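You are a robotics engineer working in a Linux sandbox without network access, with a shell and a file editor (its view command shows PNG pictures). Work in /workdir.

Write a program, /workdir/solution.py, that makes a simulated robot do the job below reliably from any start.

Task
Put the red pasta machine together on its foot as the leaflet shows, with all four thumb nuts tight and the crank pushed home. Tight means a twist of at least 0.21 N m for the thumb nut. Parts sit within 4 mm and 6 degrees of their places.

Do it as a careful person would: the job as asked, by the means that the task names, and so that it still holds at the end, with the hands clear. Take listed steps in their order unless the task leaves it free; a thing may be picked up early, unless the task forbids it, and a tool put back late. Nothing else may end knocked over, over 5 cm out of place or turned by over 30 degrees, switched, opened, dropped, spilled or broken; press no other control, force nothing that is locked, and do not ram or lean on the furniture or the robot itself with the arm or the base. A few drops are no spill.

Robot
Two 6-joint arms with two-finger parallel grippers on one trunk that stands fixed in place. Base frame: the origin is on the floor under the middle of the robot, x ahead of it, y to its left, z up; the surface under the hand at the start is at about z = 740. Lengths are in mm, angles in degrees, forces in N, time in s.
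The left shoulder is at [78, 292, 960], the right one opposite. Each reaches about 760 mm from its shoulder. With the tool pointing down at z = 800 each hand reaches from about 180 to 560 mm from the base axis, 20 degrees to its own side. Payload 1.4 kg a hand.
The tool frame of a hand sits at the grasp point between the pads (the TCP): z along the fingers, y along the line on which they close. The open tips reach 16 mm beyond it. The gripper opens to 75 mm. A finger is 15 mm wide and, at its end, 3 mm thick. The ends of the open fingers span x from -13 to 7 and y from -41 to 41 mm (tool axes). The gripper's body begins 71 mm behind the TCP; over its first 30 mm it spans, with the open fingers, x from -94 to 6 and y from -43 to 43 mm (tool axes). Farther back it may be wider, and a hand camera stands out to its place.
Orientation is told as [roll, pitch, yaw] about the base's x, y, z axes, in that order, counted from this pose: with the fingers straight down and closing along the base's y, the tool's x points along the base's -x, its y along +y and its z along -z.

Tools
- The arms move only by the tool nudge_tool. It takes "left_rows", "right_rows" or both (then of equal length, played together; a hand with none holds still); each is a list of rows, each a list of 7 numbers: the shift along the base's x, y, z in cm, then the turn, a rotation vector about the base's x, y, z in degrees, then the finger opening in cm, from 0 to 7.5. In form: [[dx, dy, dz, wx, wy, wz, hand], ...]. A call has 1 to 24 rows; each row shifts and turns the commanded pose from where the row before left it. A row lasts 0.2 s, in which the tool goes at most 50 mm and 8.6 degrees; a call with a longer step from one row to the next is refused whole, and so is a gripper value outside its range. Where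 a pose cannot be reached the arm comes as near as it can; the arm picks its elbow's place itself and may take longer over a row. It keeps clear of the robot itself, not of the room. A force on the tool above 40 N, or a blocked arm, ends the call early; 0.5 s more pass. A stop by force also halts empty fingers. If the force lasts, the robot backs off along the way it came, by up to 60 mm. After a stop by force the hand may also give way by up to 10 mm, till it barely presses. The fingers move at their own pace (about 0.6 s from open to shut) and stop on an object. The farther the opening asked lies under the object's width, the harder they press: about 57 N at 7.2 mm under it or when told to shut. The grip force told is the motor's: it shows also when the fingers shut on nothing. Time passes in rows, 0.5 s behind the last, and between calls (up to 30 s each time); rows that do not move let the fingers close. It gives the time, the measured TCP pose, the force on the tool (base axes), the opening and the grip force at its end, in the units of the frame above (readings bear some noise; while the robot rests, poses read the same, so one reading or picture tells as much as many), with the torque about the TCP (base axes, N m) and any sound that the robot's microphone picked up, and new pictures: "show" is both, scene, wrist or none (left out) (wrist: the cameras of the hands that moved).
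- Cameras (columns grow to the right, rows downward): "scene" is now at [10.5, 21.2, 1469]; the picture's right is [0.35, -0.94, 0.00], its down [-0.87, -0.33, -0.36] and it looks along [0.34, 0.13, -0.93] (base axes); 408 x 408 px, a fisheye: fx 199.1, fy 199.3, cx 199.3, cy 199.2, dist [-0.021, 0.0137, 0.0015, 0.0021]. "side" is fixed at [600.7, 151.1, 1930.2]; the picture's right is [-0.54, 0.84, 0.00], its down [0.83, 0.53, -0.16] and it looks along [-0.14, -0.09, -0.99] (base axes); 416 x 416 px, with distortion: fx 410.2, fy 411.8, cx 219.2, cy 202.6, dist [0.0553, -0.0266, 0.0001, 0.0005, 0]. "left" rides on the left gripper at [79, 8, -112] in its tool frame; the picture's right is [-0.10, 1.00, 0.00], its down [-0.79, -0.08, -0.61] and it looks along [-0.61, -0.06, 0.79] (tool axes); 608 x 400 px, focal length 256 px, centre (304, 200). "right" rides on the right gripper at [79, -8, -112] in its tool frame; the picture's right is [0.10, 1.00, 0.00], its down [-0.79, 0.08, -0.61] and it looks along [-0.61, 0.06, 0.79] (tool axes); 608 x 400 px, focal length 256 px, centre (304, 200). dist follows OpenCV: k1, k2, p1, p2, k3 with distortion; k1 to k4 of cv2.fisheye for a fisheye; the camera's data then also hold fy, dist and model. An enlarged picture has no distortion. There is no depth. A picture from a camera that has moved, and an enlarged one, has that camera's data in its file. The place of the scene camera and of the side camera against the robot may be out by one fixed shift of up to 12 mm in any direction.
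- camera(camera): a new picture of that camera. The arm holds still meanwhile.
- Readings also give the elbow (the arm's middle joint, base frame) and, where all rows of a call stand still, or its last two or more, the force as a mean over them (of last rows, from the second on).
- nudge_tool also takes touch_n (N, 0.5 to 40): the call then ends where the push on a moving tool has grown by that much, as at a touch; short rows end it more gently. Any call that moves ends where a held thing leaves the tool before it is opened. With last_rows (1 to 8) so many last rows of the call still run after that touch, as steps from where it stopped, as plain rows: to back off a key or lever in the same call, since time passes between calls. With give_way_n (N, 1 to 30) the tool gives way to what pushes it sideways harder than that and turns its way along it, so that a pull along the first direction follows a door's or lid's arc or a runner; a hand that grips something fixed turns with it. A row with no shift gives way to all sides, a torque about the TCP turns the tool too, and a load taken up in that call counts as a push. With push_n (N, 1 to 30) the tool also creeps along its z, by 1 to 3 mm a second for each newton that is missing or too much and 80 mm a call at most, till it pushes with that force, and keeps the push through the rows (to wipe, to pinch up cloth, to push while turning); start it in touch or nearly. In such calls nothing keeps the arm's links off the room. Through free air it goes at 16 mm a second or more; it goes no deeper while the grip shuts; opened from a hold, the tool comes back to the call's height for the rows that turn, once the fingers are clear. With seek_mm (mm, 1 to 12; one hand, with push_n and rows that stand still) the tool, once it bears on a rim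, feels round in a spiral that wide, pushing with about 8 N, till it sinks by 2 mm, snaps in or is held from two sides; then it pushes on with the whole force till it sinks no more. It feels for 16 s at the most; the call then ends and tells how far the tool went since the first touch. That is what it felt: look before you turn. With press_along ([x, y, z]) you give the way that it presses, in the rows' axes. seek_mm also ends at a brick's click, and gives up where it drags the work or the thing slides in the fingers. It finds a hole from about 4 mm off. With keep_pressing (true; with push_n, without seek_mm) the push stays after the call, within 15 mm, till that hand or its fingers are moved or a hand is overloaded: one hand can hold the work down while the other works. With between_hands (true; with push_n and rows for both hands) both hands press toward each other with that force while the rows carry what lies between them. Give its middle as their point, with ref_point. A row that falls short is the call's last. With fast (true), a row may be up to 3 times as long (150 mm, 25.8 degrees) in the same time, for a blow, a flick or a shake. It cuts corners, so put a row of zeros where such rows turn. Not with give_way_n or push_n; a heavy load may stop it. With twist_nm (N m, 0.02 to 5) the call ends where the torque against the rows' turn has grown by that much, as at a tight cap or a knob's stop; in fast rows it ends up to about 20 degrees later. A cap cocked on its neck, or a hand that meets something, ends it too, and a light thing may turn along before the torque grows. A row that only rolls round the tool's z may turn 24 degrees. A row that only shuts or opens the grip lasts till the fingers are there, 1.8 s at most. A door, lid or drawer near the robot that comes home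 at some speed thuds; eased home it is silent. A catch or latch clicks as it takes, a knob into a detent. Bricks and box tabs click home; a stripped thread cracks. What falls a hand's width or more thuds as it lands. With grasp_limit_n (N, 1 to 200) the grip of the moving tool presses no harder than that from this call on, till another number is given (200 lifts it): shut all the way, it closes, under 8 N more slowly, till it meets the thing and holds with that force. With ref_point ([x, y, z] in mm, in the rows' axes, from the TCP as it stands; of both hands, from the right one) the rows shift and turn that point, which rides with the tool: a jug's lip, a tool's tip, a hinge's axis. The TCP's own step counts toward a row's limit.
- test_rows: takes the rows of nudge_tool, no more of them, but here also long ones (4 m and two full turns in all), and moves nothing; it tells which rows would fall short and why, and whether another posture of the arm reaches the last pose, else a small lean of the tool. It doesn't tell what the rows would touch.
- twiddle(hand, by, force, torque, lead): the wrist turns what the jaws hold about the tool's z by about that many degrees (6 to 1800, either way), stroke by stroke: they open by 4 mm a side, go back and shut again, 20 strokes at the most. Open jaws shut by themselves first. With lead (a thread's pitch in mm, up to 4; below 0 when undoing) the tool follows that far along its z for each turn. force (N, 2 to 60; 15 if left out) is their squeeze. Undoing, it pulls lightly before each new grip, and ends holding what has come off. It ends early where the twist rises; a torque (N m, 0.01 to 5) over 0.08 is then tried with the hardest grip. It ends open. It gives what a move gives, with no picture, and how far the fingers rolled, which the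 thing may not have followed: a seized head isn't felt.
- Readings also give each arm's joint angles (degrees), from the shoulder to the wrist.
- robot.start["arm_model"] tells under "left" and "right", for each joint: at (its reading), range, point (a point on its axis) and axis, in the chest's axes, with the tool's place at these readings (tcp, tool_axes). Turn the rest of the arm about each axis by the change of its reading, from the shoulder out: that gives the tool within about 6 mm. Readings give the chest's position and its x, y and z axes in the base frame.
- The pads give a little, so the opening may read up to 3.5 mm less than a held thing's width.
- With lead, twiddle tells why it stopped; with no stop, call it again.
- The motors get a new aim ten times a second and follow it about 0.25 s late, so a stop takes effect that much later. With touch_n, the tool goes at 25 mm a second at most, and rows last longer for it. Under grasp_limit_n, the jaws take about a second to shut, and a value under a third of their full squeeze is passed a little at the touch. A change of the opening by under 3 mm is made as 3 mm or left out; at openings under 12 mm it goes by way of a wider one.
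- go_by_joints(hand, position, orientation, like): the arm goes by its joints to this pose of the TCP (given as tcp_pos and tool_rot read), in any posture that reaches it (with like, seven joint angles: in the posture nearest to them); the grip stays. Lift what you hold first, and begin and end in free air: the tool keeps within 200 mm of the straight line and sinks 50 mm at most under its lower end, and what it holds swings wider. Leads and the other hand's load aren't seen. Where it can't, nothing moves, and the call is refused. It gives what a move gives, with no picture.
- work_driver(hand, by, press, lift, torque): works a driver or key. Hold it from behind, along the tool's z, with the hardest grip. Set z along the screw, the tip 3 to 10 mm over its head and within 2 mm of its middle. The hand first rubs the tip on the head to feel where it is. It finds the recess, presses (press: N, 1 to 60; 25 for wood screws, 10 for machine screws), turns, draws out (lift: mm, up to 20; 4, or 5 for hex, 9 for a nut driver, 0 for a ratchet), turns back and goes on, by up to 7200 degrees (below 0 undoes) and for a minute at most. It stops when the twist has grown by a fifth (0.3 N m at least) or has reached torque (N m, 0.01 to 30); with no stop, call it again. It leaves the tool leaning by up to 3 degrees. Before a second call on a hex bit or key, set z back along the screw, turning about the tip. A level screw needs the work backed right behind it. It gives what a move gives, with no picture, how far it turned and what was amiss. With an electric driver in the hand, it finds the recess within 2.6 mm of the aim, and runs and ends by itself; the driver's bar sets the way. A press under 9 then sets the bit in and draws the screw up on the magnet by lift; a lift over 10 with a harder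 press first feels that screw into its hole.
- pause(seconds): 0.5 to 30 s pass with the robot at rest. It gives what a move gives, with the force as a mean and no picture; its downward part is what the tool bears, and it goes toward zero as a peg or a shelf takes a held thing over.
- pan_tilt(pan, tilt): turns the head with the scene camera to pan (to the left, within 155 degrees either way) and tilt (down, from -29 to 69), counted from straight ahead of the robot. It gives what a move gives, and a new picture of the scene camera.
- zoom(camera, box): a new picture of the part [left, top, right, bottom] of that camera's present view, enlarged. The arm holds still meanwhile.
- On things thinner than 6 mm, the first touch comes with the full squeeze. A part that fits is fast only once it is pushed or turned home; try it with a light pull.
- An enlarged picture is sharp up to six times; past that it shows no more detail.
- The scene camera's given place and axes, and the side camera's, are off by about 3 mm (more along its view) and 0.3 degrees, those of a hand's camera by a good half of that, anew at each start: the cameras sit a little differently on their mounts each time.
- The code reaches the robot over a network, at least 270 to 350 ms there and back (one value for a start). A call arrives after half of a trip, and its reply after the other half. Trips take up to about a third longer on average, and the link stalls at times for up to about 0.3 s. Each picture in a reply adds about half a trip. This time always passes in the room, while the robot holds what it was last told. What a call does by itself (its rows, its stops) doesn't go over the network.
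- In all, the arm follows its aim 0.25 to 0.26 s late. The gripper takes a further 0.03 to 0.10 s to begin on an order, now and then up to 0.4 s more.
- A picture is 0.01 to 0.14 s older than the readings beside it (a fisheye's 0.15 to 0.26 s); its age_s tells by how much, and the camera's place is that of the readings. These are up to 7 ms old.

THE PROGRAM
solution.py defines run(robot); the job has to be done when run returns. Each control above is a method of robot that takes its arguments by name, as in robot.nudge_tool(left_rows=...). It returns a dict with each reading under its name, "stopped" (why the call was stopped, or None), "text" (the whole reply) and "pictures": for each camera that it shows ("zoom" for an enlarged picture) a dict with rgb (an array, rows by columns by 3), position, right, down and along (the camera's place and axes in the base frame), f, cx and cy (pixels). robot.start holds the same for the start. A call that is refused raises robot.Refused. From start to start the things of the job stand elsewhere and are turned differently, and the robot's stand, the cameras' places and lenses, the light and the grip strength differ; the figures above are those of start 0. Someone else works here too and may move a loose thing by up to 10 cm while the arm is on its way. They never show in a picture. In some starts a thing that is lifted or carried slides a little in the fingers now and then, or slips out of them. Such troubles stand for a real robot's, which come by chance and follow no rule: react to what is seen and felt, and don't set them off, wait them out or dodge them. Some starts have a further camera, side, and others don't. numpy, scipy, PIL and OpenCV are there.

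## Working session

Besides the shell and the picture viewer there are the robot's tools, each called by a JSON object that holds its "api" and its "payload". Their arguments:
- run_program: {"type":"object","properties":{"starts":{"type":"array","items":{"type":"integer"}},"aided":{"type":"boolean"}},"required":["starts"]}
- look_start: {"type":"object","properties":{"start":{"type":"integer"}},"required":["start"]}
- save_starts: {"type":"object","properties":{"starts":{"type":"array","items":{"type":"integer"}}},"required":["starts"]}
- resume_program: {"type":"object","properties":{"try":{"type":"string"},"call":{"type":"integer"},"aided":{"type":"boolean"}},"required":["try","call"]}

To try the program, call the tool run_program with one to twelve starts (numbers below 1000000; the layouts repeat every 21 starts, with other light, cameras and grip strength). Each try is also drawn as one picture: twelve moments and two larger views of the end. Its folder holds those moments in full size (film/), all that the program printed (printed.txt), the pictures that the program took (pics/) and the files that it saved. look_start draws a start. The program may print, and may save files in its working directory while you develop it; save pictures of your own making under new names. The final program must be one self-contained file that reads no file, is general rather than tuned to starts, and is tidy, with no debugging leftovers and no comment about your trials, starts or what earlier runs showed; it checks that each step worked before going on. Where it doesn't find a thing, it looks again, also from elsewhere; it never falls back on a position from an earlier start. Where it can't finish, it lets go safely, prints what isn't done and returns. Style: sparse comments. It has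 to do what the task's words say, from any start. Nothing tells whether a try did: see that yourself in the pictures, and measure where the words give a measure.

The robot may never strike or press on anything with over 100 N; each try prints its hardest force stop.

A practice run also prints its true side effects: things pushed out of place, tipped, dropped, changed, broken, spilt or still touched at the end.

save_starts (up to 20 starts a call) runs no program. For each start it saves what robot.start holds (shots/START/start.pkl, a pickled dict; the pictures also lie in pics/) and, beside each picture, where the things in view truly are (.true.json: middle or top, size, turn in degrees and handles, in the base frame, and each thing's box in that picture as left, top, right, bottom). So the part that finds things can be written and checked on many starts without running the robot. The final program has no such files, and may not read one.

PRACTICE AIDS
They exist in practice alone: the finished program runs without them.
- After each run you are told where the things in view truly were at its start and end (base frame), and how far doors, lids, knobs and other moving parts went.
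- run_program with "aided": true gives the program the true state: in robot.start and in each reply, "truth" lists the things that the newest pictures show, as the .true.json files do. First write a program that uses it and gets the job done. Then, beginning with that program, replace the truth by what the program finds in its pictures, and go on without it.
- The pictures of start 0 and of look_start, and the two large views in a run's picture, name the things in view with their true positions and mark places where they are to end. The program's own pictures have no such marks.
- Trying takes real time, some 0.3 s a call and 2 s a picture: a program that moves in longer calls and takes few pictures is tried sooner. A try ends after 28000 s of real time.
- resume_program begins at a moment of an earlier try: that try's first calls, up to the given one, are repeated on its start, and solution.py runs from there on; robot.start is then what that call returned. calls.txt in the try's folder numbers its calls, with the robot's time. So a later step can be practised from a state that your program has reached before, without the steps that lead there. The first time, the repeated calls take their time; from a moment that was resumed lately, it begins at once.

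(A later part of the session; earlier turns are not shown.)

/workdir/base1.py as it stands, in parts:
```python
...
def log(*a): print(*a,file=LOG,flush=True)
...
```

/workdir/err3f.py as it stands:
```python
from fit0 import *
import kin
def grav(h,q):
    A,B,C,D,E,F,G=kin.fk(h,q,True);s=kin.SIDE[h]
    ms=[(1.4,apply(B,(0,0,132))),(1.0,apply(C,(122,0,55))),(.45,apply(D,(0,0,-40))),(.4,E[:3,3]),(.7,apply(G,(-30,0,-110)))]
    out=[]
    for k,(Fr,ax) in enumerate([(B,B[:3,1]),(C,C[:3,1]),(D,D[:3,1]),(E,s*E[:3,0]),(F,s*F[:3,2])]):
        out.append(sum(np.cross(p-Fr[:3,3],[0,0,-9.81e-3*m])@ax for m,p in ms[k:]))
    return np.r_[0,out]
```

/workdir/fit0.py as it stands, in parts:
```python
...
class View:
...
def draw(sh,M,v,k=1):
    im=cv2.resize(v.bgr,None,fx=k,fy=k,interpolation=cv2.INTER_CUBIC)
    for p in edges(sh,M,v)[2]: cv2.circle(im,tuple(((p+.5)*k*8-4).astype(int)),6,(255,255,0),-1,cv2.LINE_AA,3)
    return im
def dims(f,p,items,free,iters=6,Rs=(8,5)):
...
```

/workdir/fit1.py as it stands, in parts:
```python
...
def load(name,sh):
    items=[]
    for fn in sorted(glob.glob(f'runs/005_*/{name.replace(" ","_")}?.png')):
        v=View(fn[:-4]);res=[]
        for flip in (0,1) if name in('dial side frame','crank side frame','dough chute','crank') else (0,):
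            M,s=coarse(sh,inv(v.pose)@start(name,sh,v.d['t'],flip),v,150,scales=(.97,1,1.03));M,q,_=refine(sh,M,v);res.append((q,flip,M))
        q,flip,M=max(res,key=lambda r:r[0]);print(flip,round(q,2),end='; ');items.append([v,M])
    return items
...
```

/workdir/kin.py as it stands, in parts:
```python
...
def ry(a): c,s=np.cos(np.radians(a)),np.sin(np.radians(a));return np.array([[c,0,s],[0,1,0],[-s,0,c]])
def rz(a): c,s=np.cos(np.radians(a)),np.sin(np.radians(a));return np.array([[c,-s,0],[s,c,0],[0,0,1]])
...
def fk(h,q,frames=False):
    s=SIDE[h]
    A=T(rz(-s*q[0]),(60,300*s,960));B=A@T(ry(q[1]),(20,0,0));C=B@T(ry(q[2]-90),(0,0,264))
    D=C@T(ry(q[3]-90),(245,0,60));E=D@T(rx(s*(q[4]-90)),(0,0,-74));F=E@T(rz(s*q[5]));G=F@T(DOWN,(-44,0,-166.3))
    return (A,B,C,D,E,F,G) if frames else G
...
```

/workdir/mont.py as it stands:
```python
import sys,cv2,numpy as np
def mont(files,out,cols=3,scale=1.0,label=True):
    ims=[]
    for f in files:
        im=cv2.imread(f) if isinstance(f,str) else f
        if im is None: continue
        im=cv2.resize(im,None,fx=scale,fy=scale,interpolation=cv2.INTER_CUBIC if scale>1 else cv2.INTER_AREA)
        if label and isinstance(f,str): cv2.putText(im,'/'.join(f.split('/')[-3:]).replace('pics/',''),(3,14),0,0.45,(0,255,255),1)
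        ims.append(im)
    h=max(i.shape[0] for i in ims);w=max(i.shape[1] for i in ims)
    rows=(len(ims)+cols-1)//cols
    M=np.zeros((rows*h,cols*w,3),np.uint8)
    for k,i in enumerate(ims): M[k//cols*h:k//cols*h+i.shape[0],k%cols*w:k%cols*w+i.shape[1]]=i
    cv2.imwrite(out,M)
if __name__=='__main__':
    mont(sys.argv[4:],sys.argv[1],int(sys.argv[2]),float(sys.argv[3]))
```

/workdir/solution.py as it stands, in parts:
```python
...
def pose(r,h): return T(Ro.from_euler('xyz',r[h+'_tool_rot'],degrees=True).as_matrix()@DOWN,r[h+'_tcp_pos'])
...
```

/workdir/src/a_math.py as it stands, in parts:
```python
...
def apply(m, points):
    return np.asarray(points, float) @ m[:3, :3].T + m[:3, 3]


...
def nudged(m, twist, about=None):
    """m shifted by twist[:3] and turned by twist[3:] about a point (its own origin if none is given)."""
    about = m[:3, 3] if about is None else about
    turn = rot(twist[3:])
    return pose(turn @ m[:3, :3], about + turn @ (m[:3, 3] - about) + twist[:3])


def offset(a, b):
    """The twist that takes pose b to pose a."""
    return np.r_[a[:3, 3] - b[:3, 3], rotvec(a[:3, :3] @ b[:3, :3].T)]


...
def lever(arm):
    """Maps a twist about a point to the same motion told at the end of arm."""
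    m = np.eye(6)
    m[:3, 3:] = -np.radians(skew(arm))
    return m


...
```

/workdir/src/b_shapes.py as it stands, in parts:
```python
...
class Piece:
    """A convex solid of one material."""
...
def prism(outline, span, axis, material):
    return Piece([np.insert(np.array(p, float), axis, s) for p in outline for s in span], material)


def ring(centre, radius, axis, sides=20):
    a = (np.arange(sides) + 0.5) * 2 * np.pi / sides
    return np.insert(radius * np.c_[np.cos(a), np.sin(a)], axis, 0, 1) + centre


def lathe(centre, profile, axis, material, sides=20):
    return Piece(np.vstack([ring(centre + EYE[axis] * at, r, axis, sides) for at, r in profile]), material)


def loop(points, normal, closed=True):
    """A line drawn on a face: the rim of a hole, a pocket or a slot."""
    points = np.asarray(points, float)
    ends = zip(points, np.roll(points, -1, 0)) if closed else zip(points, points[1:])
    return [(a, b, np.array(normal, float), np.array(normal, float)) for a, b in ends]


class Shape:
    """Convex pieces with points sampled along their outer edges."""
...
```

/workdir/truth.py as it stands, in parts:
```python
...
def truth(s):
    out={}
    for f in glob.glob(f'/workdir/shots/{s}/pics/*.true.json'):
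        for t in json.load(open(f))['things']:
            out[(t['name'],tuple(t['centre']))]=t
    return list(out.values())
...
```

```bash
cd /workdir; export OMP_NUM_THREADS=1 OPENBLAS_NUM_THREADS=1; cat fit1.py | head -30; cat > fit4.py <<'E'
from fit1 import *
def hopper(p):
    L,t,b,B,H=p['L'],p['t'],p['b'],p['B'],p['H'];pcs=[];lines=[]
    for s in(-1,1):
        pcs.append(prism([(s*b,0),(s*(b-t),0),(s*(B-t),H),(s*B,H)],(-L+p['u'],L-p['u']),1,PALE))
        pcs.append(prism([(b,0),(-b,0),(-B,H),(B,H)],(s*L,s*(L-p['u'])),1,PALE))
        pcs.append(box((-p['e'],p['e']),(s*L,s*p['E']),(0,p['et']),PALE))
        lines+=loop(ring((0,s*p['hy'],p['et']),p['r'],2),UP)
    return Shape(pcs,lines)
p=dict(L=71.4,t=2.8,u=2.8,b=16,B=28.6,H=35,e=10.1,et=3.5,hy=87,r=3.9,E=97)
items=load('hopper',hopper(p));p=dims(hopper,p,items,[k for k in p if k!='hy'],iters=8,Rs=(10,5));sh=hopper(p);ims=[draw(sh,m,v) for v,m in items][:3]
def finger(p,w=0):
    pcs=[]
    for s in(-1,1):
        st=[(p['zt'],p['xt'],p['i0'],p['t0']),(-5,-25,p['i1'],p['t1']),(-50,-70,p['i2'],p['t2'])]
        for a,b in zip(st,st[1:]): pcs.append(Piece([(x,s*(w/2+y),z) for z,xx,i,t in(a,b) for x in(6,xx) for y in(i,t)],BLACK))
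    return Shape(pcs,step=1.5)
p=dict(zt=16,xt=-6,i0=0,t0=2.7,i1=.7,t1=8,i2=2.3,t2=25)
for n in('7.5','2.5','0'):
    v=View('runs/007_start19/own'+n);v.bgr=(255*(v.bgr/255.)**.55).astype(np.uint8);m=inv(v.pose)@v.d['tool'];print(v.d['w']);ims.append(draw(finger(p,v.d['w']),m,v))
mont(ims,'v/a.png',3,1)
E
python3 fit4.py
```

```text
from fit0 import *
from mont import mont
import sys
YAW={'dial side frame':-90,'crank side frame':90,'yoke':90,'brass bearing':90,'dough chute':90,'scraper':90,'steel roller':90,'thumb nut':0,'hopper':90}
def start(name,sh,t,flip):
    if name=='crank': R=rz(t['yaw']+90)@ry(90 if flip else -90)
    else: R=rz(t['yaw']+YAW[name]+180*flip)
    return pose(R,np.array(t['centre'])-R@sh.middle)
def load(name,sh):
    items=[]
    for fn in sorted(glob.glob(f'runs/005_*/{name.replace(" ","_")}?.png')):
        v=View(fn[:-4]);res=[]
        for flip in (0,1) if name in('dial side frame','crank side frame','dough chute','crank') else (0,):
            M,s=coarse(sh,inv(v.pose)@start(name,sh,v.d['t'],flip),v,150,scales=(.97,1,1.03));M,q,_=refine(sh,M,v);res.append((q,flip,M))
        q,flip,M=max(res,key=lambda r:r[0]);print(flip,round(q,2),end='; ');items.append([v,M])
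    return items
if __name__=='__main__':
  for name in sys.argv[1:]:
    f,p=M[name];print(name);items=load(name,f(p));print()
    free=[k for k in p if not(name=='brass bearing' and k=='w') and not (name=='thumb nut' and k=='R') and not(name=='dough chute' and k in'L')]
    p=dims(f,p,items,free);sh=f(p)
    mont([draw(sh,m,v) for v,m in items][:6],'v/'+name.replace(' ','_')+'.png',3,1)
0 0.83; 0 0.85; 0 0.84; 0 0.81; 0 0.79; 0 0.82; 0 0.8; 0 0.8; {'L': 71.05, 't': 2.64, 'u': 3.2, 'b': 15.86, 'B': 28.33, 'H': 34.4, 'e': 9.87, 'et': 3.6, 'r': 3.86, 'E': 96.76} last 0.03 q [0.83 0.86 0.85 0.81 0.8  0.82 0.8  0.8 ]
74.9
25.0
0.0
```

View /workdir/v/a.png

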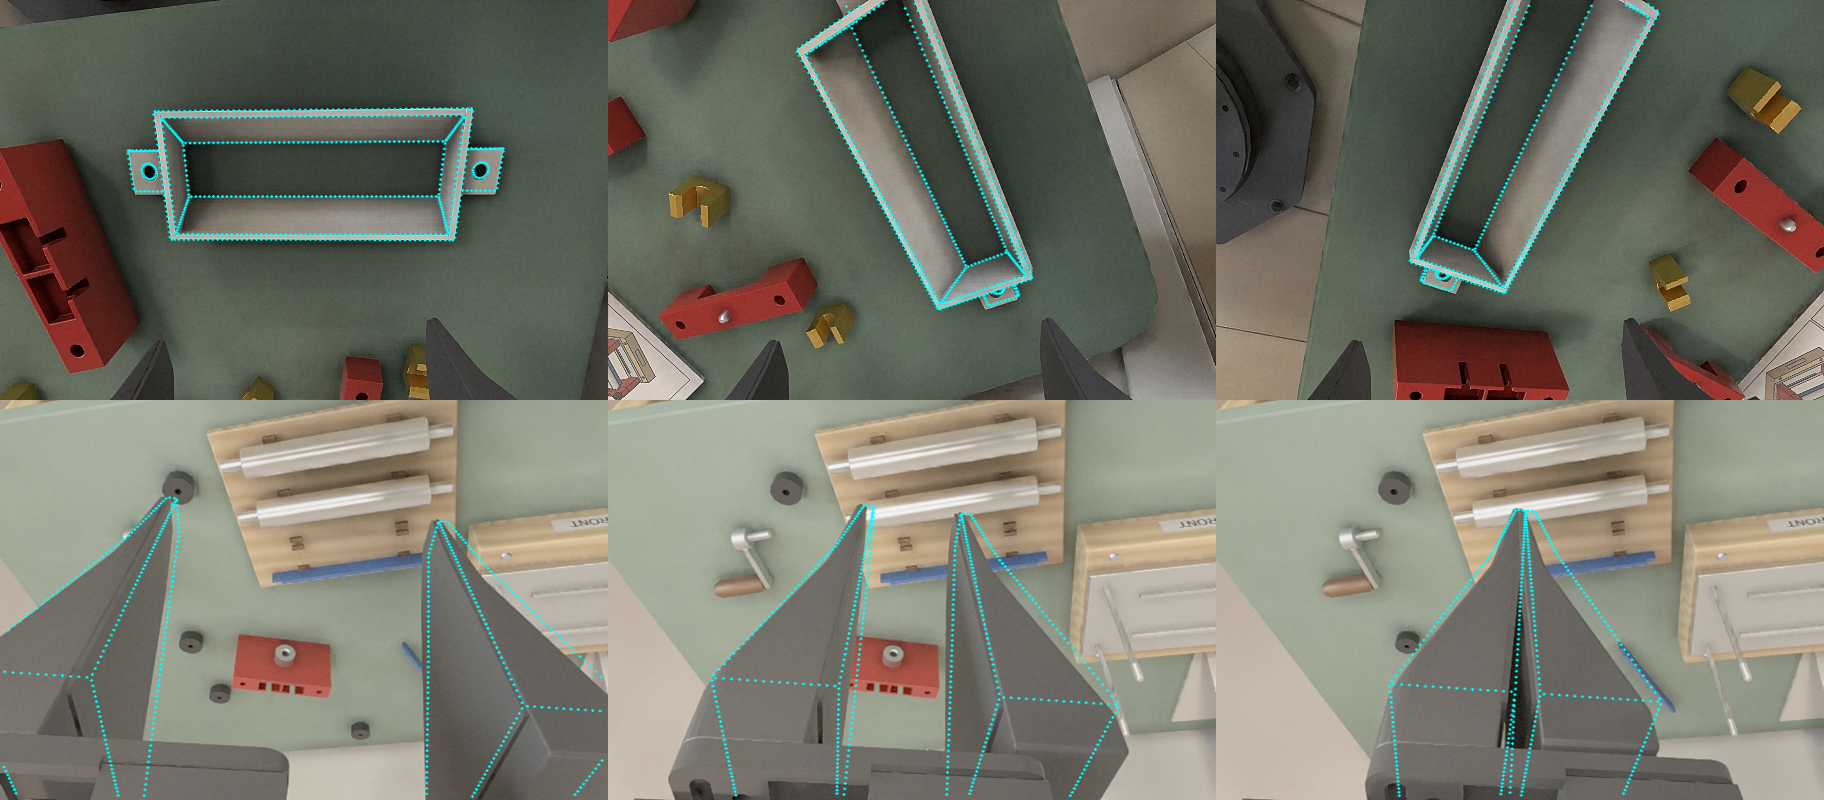

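```bash
cd /workdir; export OMP_NUM_THREADS=1 OPENBLAS_NUM_THREADS=1
ls runs/004_start0 runs/004_start0/pics | head -60 | tr '\n' ' '; python3 - <<'E'
import cv2,numpy as np,glob
from mont import mont
ims=[]
def sc(files):
    out=np.full((300,300,3),255,np.uint8)
    for f in files:
        im=cv2.GaussianBlur(cv2.imread(f),(0,0),.7).reshape(-1,3)[::3];l=np.log(im+6.)
        u=np.c_[l[:,2]-l[:,1],l[:,0]-l[:,1]];p=(u*110+[90,210]).astype(int).clip(0,299);out[p[:,1],p[:,0]]=im
    cv2.line(out,(90,0),(90,299),(0,0,0));cv2.line(out,(0,210),(299,210),(0,0,0));return out
for s in range(6): ims.append(sc(sorted(glob.glob(f'runs/004_start{s}/pics/*zoom.png'))))
for h in('left','right'):
    for s in range(6): ims.append(sc([f'shots/{s}/pics/000_{h}.png']))
mont(ims,'v/a.png',6,1)
mont(sorted(glob.glob(f'runs/004_start2/pics/*zoom.png'))[:20],'v/b.png',5,.8,False)
E
```

```text
runs/004_start0: calls.txt film film.png pics printed.txt solution.py  runs/004_start0/pics: 000_left.json 000_left.png 000_right.json 000_right.png 000_scene.json 000_scene.png 000_side.json 000_side.png 004_scene.json 004_scene.png 005_zoom.json 005_zoom.png 006_zoom.json 006_zoom.png 007_zoom.json 007_zoom.png 008_zoom.json 008_zoom.png 
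```

View /workdir/v/a.png

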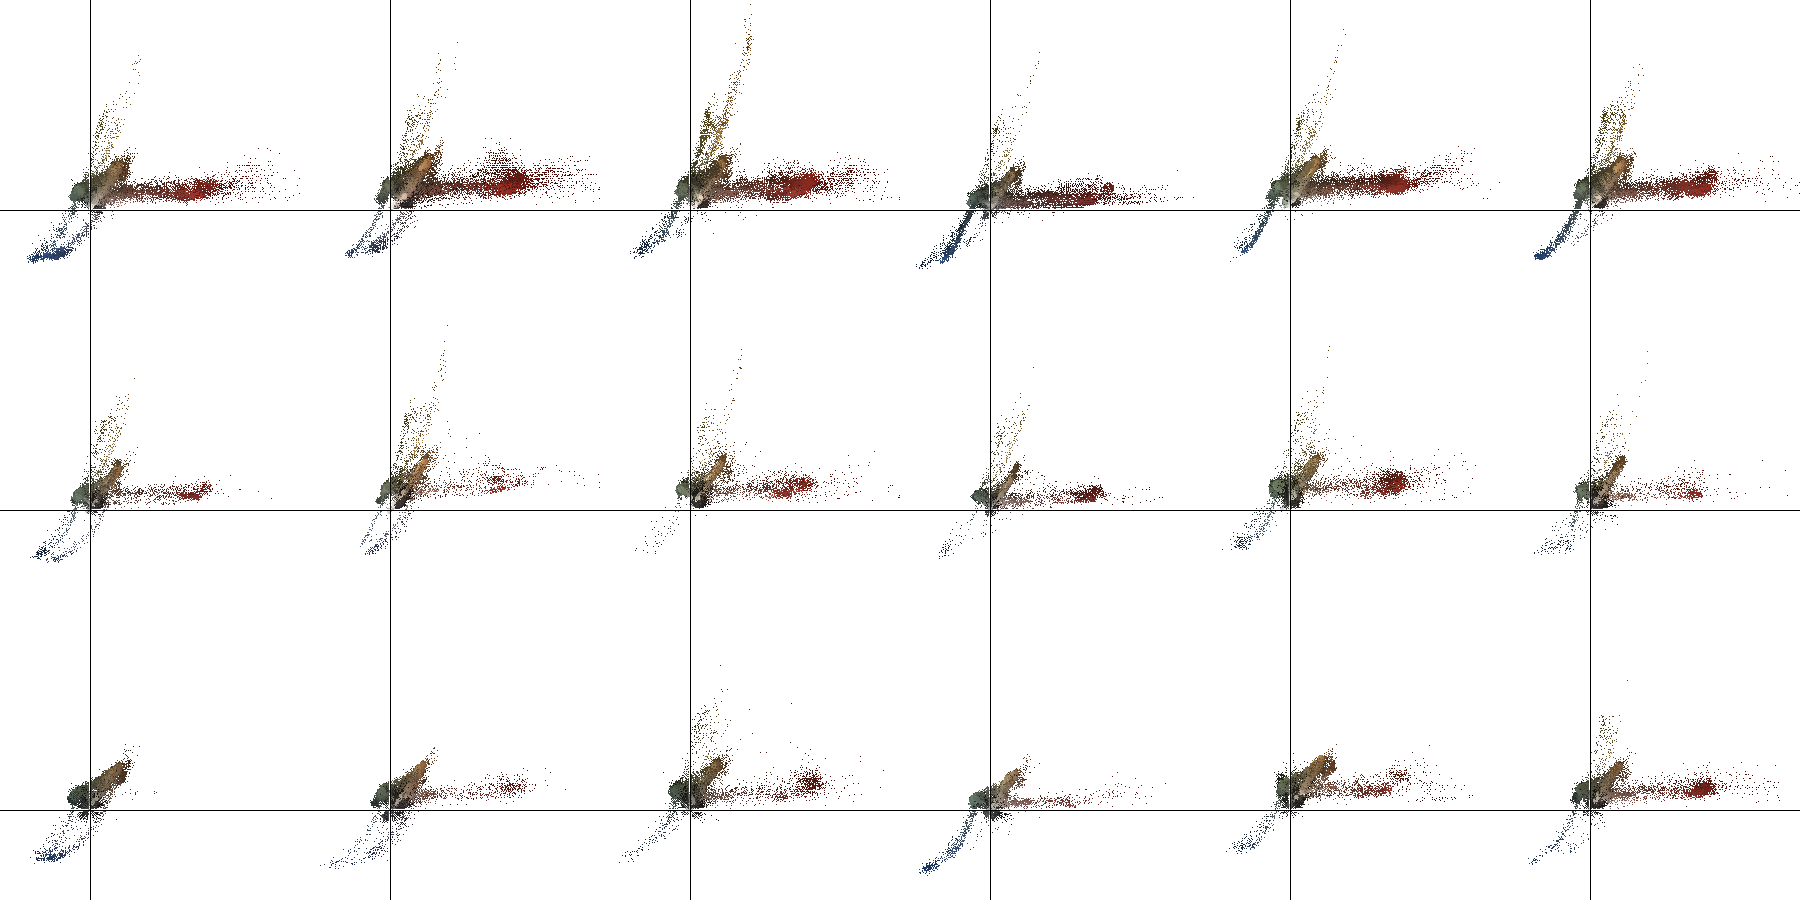

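View /workdir/v/b.png

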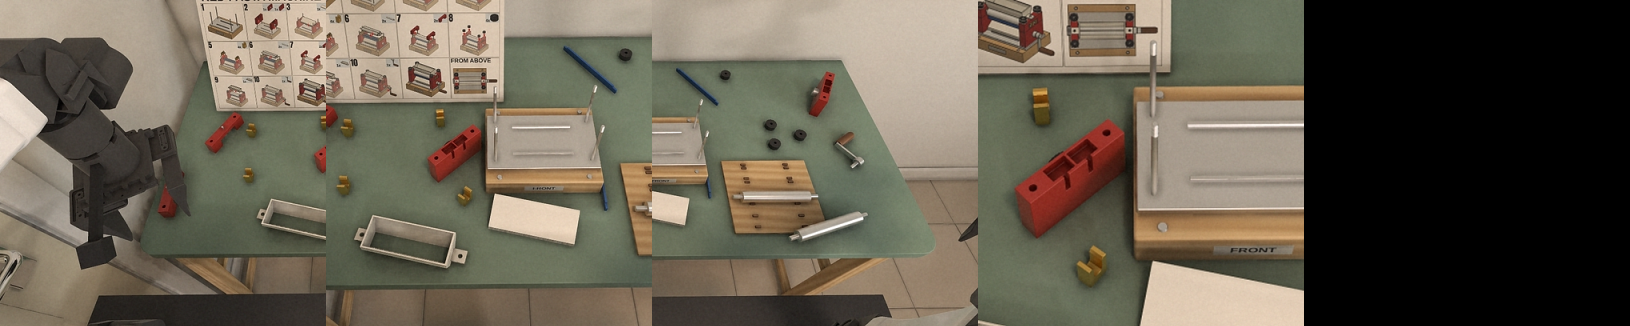

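```bash
cd /workdir; export OMP_NUM_THREADS=1 OPENBLAS_NUM_THREADS=1; cat > fr3.py <<'E'
from fit0 import *
import kin,re
from err3f import grav
D=[]
for fn in glob.glob('runs/00[56]*/log.txt'):
    prev={}
S=pickle.load(open('err.pkl','rb'))
for st,l in S.items():
    prev={}
    for h,C,m,q,qq,Tm,qc in l:
        if h=='head': continue
        if h in prev: D.append((qc-qq,np.sign(qc-prev[h]),abs(qc-prev[h]),grav(h,qq)))
        prev[h]=qq
lag,s,mv,g=map(np.array,zip(*D))
for j in range(6):
    k=mv[:,j]>3;X=np.c_[np.ones(k.sum()),g[k,j],s[k,j],s[k,j]*abs(g[k,j])];b=np.linalg.lstsq(X,lag[k,j],rcond=None)[0];print(j+1,b,'res',(lag[k,j]-X@b).std().round(2),'g',g[:,j].min().round(2),g[:,j].max().round(2),'mean |lag|',(lag[k,j]*s[k,j]).mean().round(2))
print(grav('right',np.array([18,40.5,59,60.7,87.6,18.4])),grav('right',np.array([6.8,26,90,45,90,0.])))
E
python3 fr3.py; grep -h 'dq' runs/006_start3/log.txt | tail -12 | cut -c1-170
```

```text
1 [0.08 0.   0.32 0.  ] res 0.27 g 0.0 0.0 mean |lag| 0.32
2 [-1.69  0.15 -0.98  0.26] res 0.64 g 5.49 11.36 mean |lag| 1.45
3 [-4.74  0.81  0.53  0.09] res 0.66 g 5.03 5.87 mean |lag| 1.11
4 [ 0.51 -1.07  1.91 -1.28] res 0.62 g 0.29 0.76 mean |lag| 1.3
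5 [-0.02 -1.87  1.01 -0.31] res 0.52 g -0.17 0.11 mean |lag| 1.01
6 [ 0.04 -1.41  1.16 -0.01] res 0.19 g -0.05 0.06 mean |lag| 1.17
[ 0.   10.94  5.47  0.37  0.04 -0.01] [ 0.    9.1   5.41  0.35 -0.    0.  ]
right t 182.3 cmd [402.4 -59.2 995.1] err [-1.2 -0.1 -6.6] dq [0.42, 1.43, -1.0, 1.59, 1.11, 1.06] F [3.2, 3.0, 0.7] stopped None
right t 185.9 cmd [387.4 -27.5 990.1] err [-1.8 -1.8 -7.3] dq [-0.47, 1.08, -0.44, 1.05, -1.08, -1.36] F [3.4, 2.3, 0.6] stopped None
right t 190.8 cmd [368.7 -60.4 965.4] err [-0.1 -1.  -6. ] dq [-0.52, 1.41, -1.02, 1.44, -0.73, 1.1] F [2.4, 2.1, 0.7] stopped None
right t 195.1 cmd [464.7 -84.1 997.3] err [-0.8 -2.8  3.4] dq [0.17, -1.62, 1.94, -1.64, 1.16, 1.05] F [-4.0, -0.9, -2.7] stopped None
right t 203.0 cmd [418.8 -35.  980.3] err [ 0.4 -0.7 -7.6] dq [-0.45, 1.63, -1.05, 1.17, -0.91, -0.89] F [2.4, 0.8, 0.7] stopped None
right t 206.0 cmd [465.7 -17.9 980.6] err [1.6 1.6 5.6] dq [0.32, -1.23, 1.08, -1.33, 0.82, 1.02] F [-5.0, -2.1, -1.8] stopped None
right t 211.7 cmd [458.9 -81.5 967.1] err [ -1.7  -1.  -11.2] dq [0.31, 1.76, -0.63, 0.96, 1.02, 1.01] F [4.2, 2.8, 1.5] stopped None
right t 215.1 cmd [411.1 -64.9 983.5] err [ 0.1 -0.3 -8.4] dq [-0.41, 1.8, -1.04, 1.27, -1.28, -1.35] F [3.3, 2.1, 1.3] stopped None
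right t 219.9 cmd [380.2  -7.7 966.1] err [-0.6 -1.3 -8.9] dq [-0.56, 1.36, -0.59, 0.87, -1.23, -1.4] F [1.9, 1.8, 1.8] stopped None
right t 222.9 cmd [430.3  -3.6 962.1] err [-0.6 -0.1  5.1] dq [0.42, -1.85, 2.16, -1.88, 1.14, 1.22] F [-4.2, -2.8, -1.8] stopped None
right t 229.2 cmd [378.6 -84.1 974. ] err [ 2.2 -5.  -4.3] dq [-0.48, 1.42, -1.25, 1.71, 0.82, 1.2] F [2.0, 1.1, 0.0] stopped None
right t 234.7 cmd [ 201.9 -325.  1027.8] err [ 0.6 -3.7 -5.5] dq [0.08, 0.34, 1.13, -1.0, 0.86, -1.6] F [0.0, 0.4, -2.1] stopped None
```

```bash
cd /workdir; cat > src/c_parts.py <<'E'


# ---------------------------------------------------------------- the machine

STUD_X, STUD_Y, STUD_TOP = 43.0, 87.0, 104.4
FRAME_TOP, YOKE_TOP, ROLLER_X, FOOT_HEIGHT = 62.0, 94.0, 13.5, 48.0
BOTH = (-1, 1)


def foot_shape():
    pieces = [box((-59.8, 59.8), (-101.7, 101.7), (-6.5, 0), STEEL),
              box((-83, 83), (-104, 104), (-FOOT_HEIGHT, -6.5), WOOD)]
    for a in BOTH:
        pieces.append(box((a * 27.9, a * 31.6), (-55, 55), (0, 4), STEEL))
        for b in BOTH:
            pieces.append(lathe((a * STUD_X, b * STUD_Y, 0), [(0, 2.9), (101.4, 2.9), (STUD_TOP, 1)], 2, STEEL))
            pieces.append(lathe((a * 73, b * 80, 0), [(-6.5, 3.8), (-5.7, 3.8)], 2, STEEL))
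    return Shape(pieces)


def frame_shape(boss_radius, boss_material):
    lines = loop(ring((0, 23, 30), 5.4, 1), (0, 1, 0)) if boss_material == STEEL else []
    for s in BOTH:
        a, b, c, d = s * 1.4, s * 25.6, s * 10.75, s * 16.25
        rim = [(c, -11), (c, -7.6), (a, -7.6), (a, 7.6), (b, 7.6), (b, -7.6), (d, -7.6), (d, -11)]
        lines += loop([(*p, FRAME_TOP) for p in rim], UP, False) + loop(ring((s * STUD_X, 0, FRAME_TOP), 3.6, 2), UP)
        lines += loop([(c, -11, FRAME_TOP), (c, -11, 34), (d, -11, 34), (d, -11, FRAME_TOP)], (0, -1, 0), False)
    return Shape([box((-55, 55), (-11, 11), (0, FRAME_TOP), RED),
                  lathe((0, 0, 30), [(11, boss_radius), (23, boss_radius)], 1, boss_material)], lines)


def yoke_shape():
    pieces = [box((-55, 55), (-11, 11), (21, 31.8), RED), lathe((0, 0, 0), [(31.8, 3), (38, 3), (41, 1.6)], 2, STEEL)]
    pieces += [box((s * 26.7, s * 55), (-11, 11), (0, 21), RED) for s in BOTH]
    return Shape(pieces, [e for s in BOTH for e in loop(ring((s * STUD_X, 0, 31.8), 3.6, 2), UP)])


def bearing_shape():
    pieces = [box((-11.5, 11.5), (-7, 7), (0, 11.2), BRASS)]
    for s in BOTH:
        prong = [(5.55, 11.2), (11.5, 11.2), (11.5, 30), (7.55, 30), (5.55, 26.8)]
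        for outline in (prong, [(5.55, 11.2), (5.55, 14.5), (2.2, 11.2)]):
            pieces.append(prism([(s * x, z) for x, z in outline], (-7, 7), 1, BRASS))
    return Shape(pieces, step=1.2)


def hopper_shape():
    pieces, lines = [], []
    for s in BOTH:
        pieces += [prism([(s * 15.9, 0), (s * 13.25, 0), (s * 25.65, 34.4), (s * 28.3, 34.4)], (-67.8, 67.8), 1, PALE),
                   prism([(15.9, 0), (-15.9, 0), (-28.3, 34.4), (28.3, 34.4)], (s * 67.8, s * 71), 1, PALE),
                   box((-9.9, 9.9), (s * 71, s * 96.8), (0, 3.6), PALE)]
        lines += loop(ring((0, s * STUD_Y, 3.6), 3.85, 2), UP)
    return Shape(pieces, lines)


def crank_shape():
    return Shape([lathe((0, 0, 0), [(0, 4), (20.4, 4), (21.4, 3)], 1, STEEL),
                  lathe((0, 0, 0), [(-14, 9), (-13, 10), (-1, 10), (0, 9)], 1, STEEL),
                  box((-5.6, 5.6), (-9.9, -5.2), (-63, -8), STEEL),
                  lathe((0, 0, -58.4), [(-9.9, 6.6), (-12.9, 9.6), (-59.6, 9.6), (-64.6, 5.6)], 1, BROWN)], step=1.5)


SHAPES = {
    'foot': foot_shape(),
    'dial frame': frame_shape(16, BLACK),
    'crank frame': frame_shape(11, STEEL),
    'chute': Shape([prism([(-26, 0), (26, 0), (26, 35.5), (-26, 10)], (-74.5, 74.5), 1, PALE)]),
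    'scraper': Shape([box((-2, 2), (-83, 83), (0, 11.2), BLUE), box((-2, 2), (-73, 73), (11.2, 15), BLUE)], step=1.5),
    'bearing': bearing_shape(),
    'roller': Shape([lathe((0, 0, 0), [(-h, r), (h, r)], 1, STEEL, 32) for h, r in ((74, 12.5), (93, 4.9))]),
    'yoke': yoke_shape(),
    'nut': Shape([lathe((0, 0, 0), [(4.7, 14), (17, 14)], 2, BLACK, 12), lathe((0, 0, 0), [(0, 8), (4.7, 8)], 2, BLACK)],
                 loop(ring((0, 0, 17), 3.3, 2), UP), step=1.2),
    'hopper': hopper_shape(),
    'crank': crank_shape(),
}


# ---------------------------------------------------------------- the gripper

# Along a finger: z, the x of its sloping edge, and how far its inner and outer face lie from the pad's plane.
FINGER = np.array([(16, -6, 0, 2.8), (-5, -25, 0.7, 7.3), (-38, -65, 1.9, 18.5), (-64, -94, 2.8, 28)])
FINGER_EDGE = 6.0
FINGERS = {s: Shape([Piece([(x, s * y, z) for z, far, *faces in pair for x in (FINGER_EDGE, far) for y in faces], BLACK)
                     for pair in zip(FINGER, FINGER[1:])], step=1.5) for s in BOTH}
RAIL = Shape([box((-94, 7), (-46, 46), (-90, -62), BLACK)], step=20)


class Thing:
    def __init__(self, kind, place, shape=None):
        self.kind, self.place, self.shape = kind, place, shape or SHAPES[kind]
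        self.fitted = False

    def body(self):
        return self.shape, self.place

    def middle(self):
        return apply(self.place, self.shape.middle)
E
cat > src/d_arm.py <<'E'


# ---------------------------------------------------------------- kinematics

SIDES = {'left': 1, 'right': -1}
DOWN = np.diag([-1.0, 1.0, -1.0])
TOOL = pose(DOWN, (-44, 0, -166.3))
JOINT_LOW = np.array([-148.0, -88, 22, -87, 3, -118])
JOINT_HIGH = np.array([173.0, 118, 174, 87, 177, 118])
STIFFNESS = np.radians([80.0, 80, 80, 10, 10, 10])
LINK_WEIGHTS = [(1, (0, 0, 132), 13.7), (2, (122, 0, 55), 9.8), (3, (0, 0, -40), 4.4), (4, (0, 0, 0), 3.9),
                (6, (-30, 0, -110), 6.9)]


def hinge(axis, degrees, at):
    a = np.radians(degrees)
    i, j = (axis + 1) % 3, (axis + 2) % 3
    m = np.tile(pose(EYE, at), np.shape(a) + (1, 1))
    m[..., i, i] = m[..., j, j] = np.cos(a)
    m[..., j, i], m[..., i, j] = np.sin(a), -np.sin(a)
    return m


def chain(side, q):
    """The frames of the six links and of the tool, for one posture or an array of them."""
    q = np.moveaxis(np.asarray(q, float), -1, 0)
    steps = [hinge(2, -side * q[0], (60, 300 * side, 960)), hinge(1, q[1], (20, 0, 0)), hinge(1, q[2] - 90, (0, 0, 264)),
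             hinge(1, q[3] - 90, (245, 0, 60)), hinge(0, side * (q[4] - 90), (0, 0, -74)),
             hinge(2, side * q[5], (0, 0, 0)), TOOL]
    return list(itertools.accumulate(steps, np.matmul))


def solve(side, tool):
    """Joint angles for one tool pose or an array of them; nan out of reach."""
    flange = tool @ inv(TOOL)
    x, y, z = np.moveaxis(flange[..., :3, 3] - (60, 300 * side, 960), -1, 0)
    heading = np.degrees(np.arctan2(y, x))
    m = hinge(2, -heading, (0, 0, 0)) @ flange
    pitch = np.arctan2(m[..., 0, 2], m[..., 2, 2])
    roll, yaw = np.arcsin(np.clip(-m[..., 1, 2], -1, 1)), np.arctan2(m[..., 1, 0], m[..., 1, 1])
    out, up = np.hypot(x, y) - 20 + 74 * np.sin(pitch), z + 74 * np.cos(pitch)
    upper, fore = 264, np.hypot(245, 60)
    with np.errstate(invalid='ignore'):
        bend = np.arccos((out ** 2 + up ** 2 - upper ** 2 - fore ** 2) / (2 * upper * fore))
    shoulder = np.arctan2(out, up) - np.arctan2(fore * np.sin(bend), upper + fore * np.cos(bend))
    elbow = bend + np.arctan2(60, 245)
    return np.stack([-side * heading, *np.degrees([shoulder, elbow, pitch + np.pi - shoulder - elbow]),
                     90 + side * np.degrees(roll), side * np.degrees(yaw)], -1)


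def jacobian(side, q, point):
    """The twist of a point that rides with the tool, per degree of each joint."""
    links = chain(side, q)
    axes = np.array([m[:3, k] * s for m, k, s in zip(links, (2, 1, 1, 1, 0, 2), (-side, 1, 1, 1, side, side))])
    return np.c_[np.radians(np.cross(axes, point - np.array([m[:3, 3] for m in links[:6]]))), axes].T


def torques(side, q, point, force):
    return np.degrees(jacobian(side, q, point)[:3].T @ force) / 1000


def slack(q):
    """How many degrees the nearest joint has left; negative out of reach."""
    return np.nan_to_num(np.minimum(q - JOINT_LOW, JOINT_HIGH - q).min(-1), nan=-99)


def picture_place(picture):
    u, _, v = np.linalg.svd(np.array([picture['right'], picture['down'], picture['along']], float).T)
    return pose(u @ v, picture['position'])


# ---------------------------------------------------------------- an arm

class Trouble(Exception):
    """A step did not work out."""


class Arm:
    """Moves one arm against its friction and keeps track of how far its readings are from the truth."""

    # The error holds: joint offsets, shift of the base, twist of the camera, passing joint errors (play and flex).
    ERROR_SIGMAS = np.r_[1.5, 2.5, 2.5, 2.5, 1.5, 1.5, 8, 8, 5, 2, 2, 2, 0.25, 0.25, 0.25, [0.15] * 6]
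    LEAST_STEP = np.array([0.06, 0.15, 0.35, 0.1, 0.06, 0.08])

    def __init__(self, robot, name):
        self.robot, self.name, self.side = robot, name, SIDES[name]
        self.error, self.error_cov = np.zeros(21), np.diag(self.ERROR_SIGMAS ** 2)
        self.command = self.read_tool(robot.start)
        self.mount = inv(self.command) @ picture_place(robot.start['pictures'][name])
        self.q = solve(self.side, self.command)
        self.width = self.opening = min(75.0, robot.start[name + '_gripper_width'])
        self.bias, self.extra_band = np.array([0, -0.1, -0.3, 0, 0, 0]), np.zeros(6)
        self.held = self.in_hand = self.stopped = None
        self.weight, self.force = 0.0, np.zeros(3)

    def read_tool(self, reply):
        turn = Rotation.from_euler('xyz', reply[self.name + '_tool_rot'], degrees=True).as_matrix()
        return pose(turn @ DOWN, reply[self.name + '_tcp_pos'])

    def links(self, q=None, error=None):
        q, error = self.q if q is None else q, self.error if error is None else error
        shift = pose(EYE, error[6:9])
        return [shift @ m for m in chain(self.side, q + error[:6] + error[15:])]

    def tool(self, q=None):
        return self.links(q)[6]

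    def camera(self, q=None, error=None):
        error = self.error if error is None else error
        return self.links(q, error)[6] @ nudged(self.mount, error[9:15])

    def joints(self, tool):
        return solve(self.side, pose(EYE, -self.error[6:9]) @ tool) - self.error[:6] - self.error[15:]

    def jacobian(self, point, q=None):
        q = self.q if q is None else q
        return jacobian(self.side, q + self.error[:6], point - self.error[6:9])

    def note_joints(self, q):
        moved = np.abs(q - self.q)
        fade = np.r_[np.ones(15), np.exp(-moved.max() / 25) * np.ones(6)]
        noise = np.r_[np.zeros(15), 0.15 ** 2 * (1 - fade[15:] ** 2) + 0.1 ** 2 * np.minimum(moved / 0.5, 1) + 0.02 ** 2]
        self.error = self.error * fade
        self.error_cov = self.error_cov * np.outer(fade, fade) + np.diag(noise)
        self.q = q
        self.carry()

    def carry(self):
        if self.held:
            self.held.place = self.tool() @ self.in_hand

    def camera_sensitivity(self, point):
        """How each part of the error moves a point that rides with the camera."""
        now = self.camera()
        return lever(point - now[:3, 3]) @ np.array([offset(self.camera(error=self.error + 0.01 * e), now) / 0.01
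                                                    for e in np.eye(21)]).T

    def learn(self, sensitivity, twist, information):
        gain = self.error_cov @ sensitivity.T @ np.linalg.solve(
            information @ sensitivity @ self.error_cov @ sensitivity.T + np.eye(len(twist)), information)
        self.error = self.error + gain @ twist
        self.error_cov = self.error_cov - gain @ sensitivity @ self.error_cov
        self.error_cov = (self.error_cov + self.error_cov.T) / 2
        self.carry()

    def band(self, q):
        """How far a joint's aim has to lead before it moves."""
        links = chain(self.side, q)
        load = sum(w * norm((apply(links[k], at) - links[1][:3, 3])[:2]) for k, at, w in LINK_WEIGHTS) / 1000
        return np.array([0.38, 0.16 * (load + 0.5 * self.weight), 1.0, 1.25, 1.0, 0.95]) + self.extra_band

    def rest_aim(self, q, force=(0, 0, 0), point=None):
        """The aim that holds the arm and its load at q, pressing with a force at a point of the tool."""
        tool = chain(self.side, q)[6]
        lead = torques(self.side, q, tool[:3, 3] if point is None else apply(tool, point), np.asarray(force, float))
        if self.held:
            lead = lead + torques(self.side, q, apply(tool @ self.in_hand, self.held.shape.middle), self.weight * UP)
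        return q + self.bias + lead / STIFFNESS

    def send(self, aims, openings=None, **options):
        """Plays joint aims, one a row, cut into rows that the robot takes."""
        rows, ends, last = [], [], self.command
        for i, aim in enumerate(aims):
            self.opening = float(np.clip(self.opening if openings is None else openings[i], 0, 75))
            step = offset(chain(self.side, np.clip(aim, JOINT_LOW, JOINT_HIGH))[6], last)
            count = int(max(norm(step[:3]) / 49, norm(step[3:]) / 8.4)) + 1
            for _ in range(count):
                last = nudged(last, step / count)
                rows.append([*map(float, step / count / (10, 10, 10, 1, 1, 1)), self.opening / 10])
                ends.append(last)
        for i in range(0, len(rows), 24):
            reply = self.robot.nudge_tool(**{self.name + '_rows': rows[i:i + 24]}, **options)
            self.take(reply, ends[i:i + 24][-1])
            if self.stopped:
                break

    def take(self, reply, command):
        tool = self.read_tool(reply)
        self.stopped, self.text = reply['stopped'], reply['text']
        self.command = tool if self.stopped else command
        self.width, self.force = reply[self.name + '_gripper_width'], np.array(reply[self.name + '_contact_force'])
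        q = solve(self.side, tool)
        self.note_joints(q if np.isfinite(q).all() else np.delete(reply[self.name + '_joint angles'], 2))

    def leads(self, path):
        """For each waypoint, the way that each joint is being driven: -1, 0 or 1."""
        reached, way, ways = self.q.copy(), np.zeros(6), []
        for i, q in enumerate(path):
            ahead = path[min(i + 2, len(path) - 1)] - reached
            turning = (np.abs(ahead) > self.LEAST_STEP) & (np.sign(ahead) == np.sign(q - reached))
            way = np.where(turning, np.sign(ahead), way)
            reached = np.where((q - reached) * way > 0, q, reached)
            ways.append(way)
        return ways

    def follow(self, path, opening=None, free=True, force=(0, 0, 0), point=None, relax=True):
        """Runs through joint waypoints, one a row. In free air it learns from where the joints come to rest."""
        start, ways = self.q, self.leads(path)
        aims = [self.rest_aim(q, force, point) + way * self.band(q) for q, way in zip(path, ways)]
        aims += aims[-1:] * 2 + ([self.rest_aim(path[-1], force, point)] if relax else [])
        self.send(aims, None if opening is None else [opening] * len(aims))
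        if free and not self.stopped:
            short = np.clip(path[-1] - self.q, -1.2, 1.2)
            driven = (ways[-1] != 0) & ((np.abs(self.q - start) > 0.25) | (short * ways[-1] > 0.3))
            self.bias = self.bias + 0.25 * short * driven
            self.extra_band = np.clip(self.extra_band + 0.1 * short * ways[-1] * driven, -0.5, 1.2)

    def sweep(self, a, b, stride=40.0):
        """Joint waypoints from a to b, at most a stride apart at the tool."""
        tools = chain(self.side, np.linspace(a, b, 9))[6]
        steps = np.array([offset(m, n) for m, n in zip(tools[1:], tools)])
        count = int(8 * max(norm(steps[:, :3], axis=1).max(), 5.5 * norm(steps[:, 3:], axis=1).max()) / stride) + 1
        return list(np.linspace(a, b, count + 1)[1:])

    def line(self, goal, stride=15.0, start=None):
        """Joint waypoints along the straight line to a tool pose."""
        start = self.tool() if start is None else start
        step = offset(goal, start)
        count = int(max(norm(step[:3]), 4 * norm(step[3:])) / stride) + 1
        path = self.joints(np.array([nudged(start, step * (i + 1) / count) for i in range(count)]))
        if slack(path).min() < -1:
            raise Trouble('out of reach')
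        return list(path)

    def grip(self, opening, force=None):
        aim = solve(self.side, self.command)
        self.send([aim] * 2, [opening] * 2, **({} if force is None else {'grasp_limit_n': force}))

    def gripper(self, tool=None, width=None):
        tool, width = self.tool() if tool is None else tool, self.width if width is None else width
        return [(FINGERS[s], tool @ pose(EYE, (0, s * width / 2, 0))) for s in BOTH] + [(RAIL, tool)]
E
cat > dev0.py <<'E'


# ---- development helpers (not part of the final program)
import os, pickle, time
np.set_printoptions(precision=1, suppress=True, linewidth=200)
LOG = open('log.txt', 'w')
def log(*a): print(*a, file=LOG, flush=True)
START = int(os.getcwd().split('start')[-1].split('_')[0]) if 'start' in os.getcwd() else -1
def keep(name, picture, **k):
    cv2.imwrite(name + '.png', picture['rgb'][:, :, ::-1]); pickle.dump({**{a: b for a, b in picture.items() if a != 'rgb'}, **k}, open(name + '.pkl', 'wb'))
E
cat > e9.py <<'E'
PARK = np.array([-8.0, -25, 108, 75, 90, 0])
ALOFT = np.array([-6.0, -25, 100, 25, 90, 0])
def to_pixel(c, P):
    v = apply(inv(picture_place(c)), P); r = np.hypot(v[..., 0], v[..., 1]) + 1e-9
    if c.get('model') == 'fisheye':
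        t = np.arctan2(r, v[..., 2]); k = c['dist']; t = t * (1 + k[0] * t**2 + k[1] * t**4 + k[2] * t**6 + k[3] * t**8)
    else: t = r / v[..., 2]
    return np.stack([c['cx'] + c['f'] * t * v[..., 0] / r, c['cy'] + c.get('fy', c['f']) * t * v[..., 1] / r], -1)
def go(a, q, stride=40, **k):
    a.follow(a.sweep(a.q, q, stride), **k); log(a.name, 'miss', (a.q - q).round(2).tolist(), 'mm', a.tool()[:3, 3] - a.tool(q)[:3, 3], 'bias', a.bias.round(2).tolist(), 'band+', a.extra_band.round(2).tolist(), a.stopped)
def run(robot):
    A = {h: Arm(robot, h) for h in SIDES}
    for a in A.values():
        go(a, np.r_[a.q[0] * .7, PARK[1:]]); go(a, ALOFT)
    c = robot.pan_tilt(pan=0, tilt=55)['pictures']['scene']; keep('scene', c)
    u = to_pixel(c, np.array([(x, y, 740.) for x in (200, 500, 850) for y in (-720, 0, 720)])); lo, hi = u.min(0), u.max(0); log(lo, hi)
    n = np.ceil((hi - lo - 8) / 72).astype(int)
    for i, y in enumerate(np.linspace(lo[1], hi[1] - 80, n[1])):
        for j, x in enumerate(np.linspace(lo[0], hi[0] - 80, n[0])):
            keep(f'tile{i}{j}', robot.zoom(camera='scene', box=[float(x), float(y), float(x + 80), float(y + 80)])['pictures']['zoom'])
    for a in A.values():
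        go(a, PARK); keep(f'fingers_{a.name}', robot.zoom(camera=a.name, box=[152, 110, 456, 310])['pictures']['zoom'], tool=a.read_tool(robot.start), mount=a.mount, w=a.width)
        if START % 3 == 0:
            for k, (p, lean, yaw) in enumerate([((400, 120, 980), 10, 10), ((430, 90, 960), 25, -70), ((450, 60, 970), 30, 60)]):
                s = a.side; q = a.joints(pose(rz(-35 * s) @ ry(-lean) @ rz(yaw * s) @ DOWN, np.array(p) * (1, s, 1))); log(q, slack(q))
                if slack(q) > 2:
                    go(a, q); keep(f'cal_{a.name}{k}', robot.zoom(camera=a.name, box=[0, 0, 608, 400])['pictures']['zoom'], mount=a.mount, w=a.width)
            go(a, PARK)
E
cat src/*.py dev0.py e9.py > solution.py; export OMP_NUM_THREADS=1 OPENBLAS_NUM_THREADS=1; cd /tmp; time python3 - <<'E'
import sys;sys.path.insert(0,'/workdir')
exec(open('/workdir/solution.py').read())
import kin
q=np.array([10,20,80,50,100,30.])
for h,s in SIDES.items():
    print(abs(chain(s,q)[6]-kin.fk(h,q)).max(),solve(s,chain(s,q)[6]),solve(s,chain(s,np.array([q,q+1]))[6]))
    J=jacobian(s,q,chain(s,q)[6][:3,3]);print(abs(J-np.array([offset(chain(s,q+1e-3*e)[6],chain(s,q)[6])/1e-3 for e in np.eye(6)]).T).max())
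    for p,lean,yaw in [((400, 120, 980), 10, 10), ((430, 90, 960), 25, -70), ((450, 60, 970), 30, 60)]: print(solve(s,pose(rz(-35 * s) @ ry(-lean) @ rz(yaw * s) @ DOWN, np.array(p) * (1, s, 1))))
print(chain(1,PARK)[6][:3,3],chain(1,ALOFT)[6][:3,3],{k:len(v.at) for k,v in SHAPES.items()})
E
```

```text
0.0 [ 10.  20.  80.  50. 100.  30.] [[ 10.  20.  80.  50. 100.  30.]
 [ 11.  21.  81.  51. 101.  31.]]
6.765643877049143e-05
[27.1 26.  71.6 72.5 88.6  2.2]
[ 35.2  14.3  96.6  44.   90.1 -69.8]
[25.6 20.  88.  42.3 85.3 51.8]
0.0 [ 10.  20.  80.  50. 100.  30.] [[ 10.  20.  80.  50. 100.  30.]
 [ 11.  21.  81.  51. 101.  31.]]
6.765643877049143e-05
[27.1 26.  71.6 72.5 88.6  2.2]
[ 35.2  14.3  96.6  44.   90.1 -69.8]
[25.6 20.  88.  42.3 85.3 51.8]
[ 251.6  326.9 1049.4] [ 416.6  337.5 1235.6] {'foot': 5508, 'dial frame': 698, 'crank frame': 678, 'chute': 368, 'scraper': 514, 'bearing': 388, 'roller': 2560, 'yoke': 544, 'nut': 520, 'hopper': 886, 'crank': 1928}
real	0m1.037s
user	0m0.889s
sys	0m0.101s
```

```bash
cd /workdir; cat >> e9.py <<'E'
    if START == 19:
        a = A['right']; rec = []; R = rz(30) @ ry(-20) @ DOWN
        go(a, a.joints(pose(R, (340, -140, 900))), opening=0); go(a, a.joints(pose(R, (340, -140, 785))), 15)
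        def step(p):
            aim = a.joints(pose(R, p)); a.send([aim] * 2); r = robot.pause(seconds=.5)
            rec.append((np.array(p), aim, a.q, a.tool()[:3, 3], np.array(r['right_contact_force']), np.array(r['right_wrist_torque']), a.stopped)); pickle.dump(rec, open('press.pkl', 'wb'))
        for z in list(range(780, 690, -5)) + list(range(690, 736, 5)): step((340, -140, z))
        for d in list(range(0, 41, 5)) + list(range(35, -1, -5)): step((340 - d * .5, -140 + d * .866, 725))
        log(a.text)
        go(a, a.joints(pose(R, (340, -140, 900)))); go(a, PARK)
E
cat src/*.py dev0.py e9.py > solution.py
```

```text
(no output)
```

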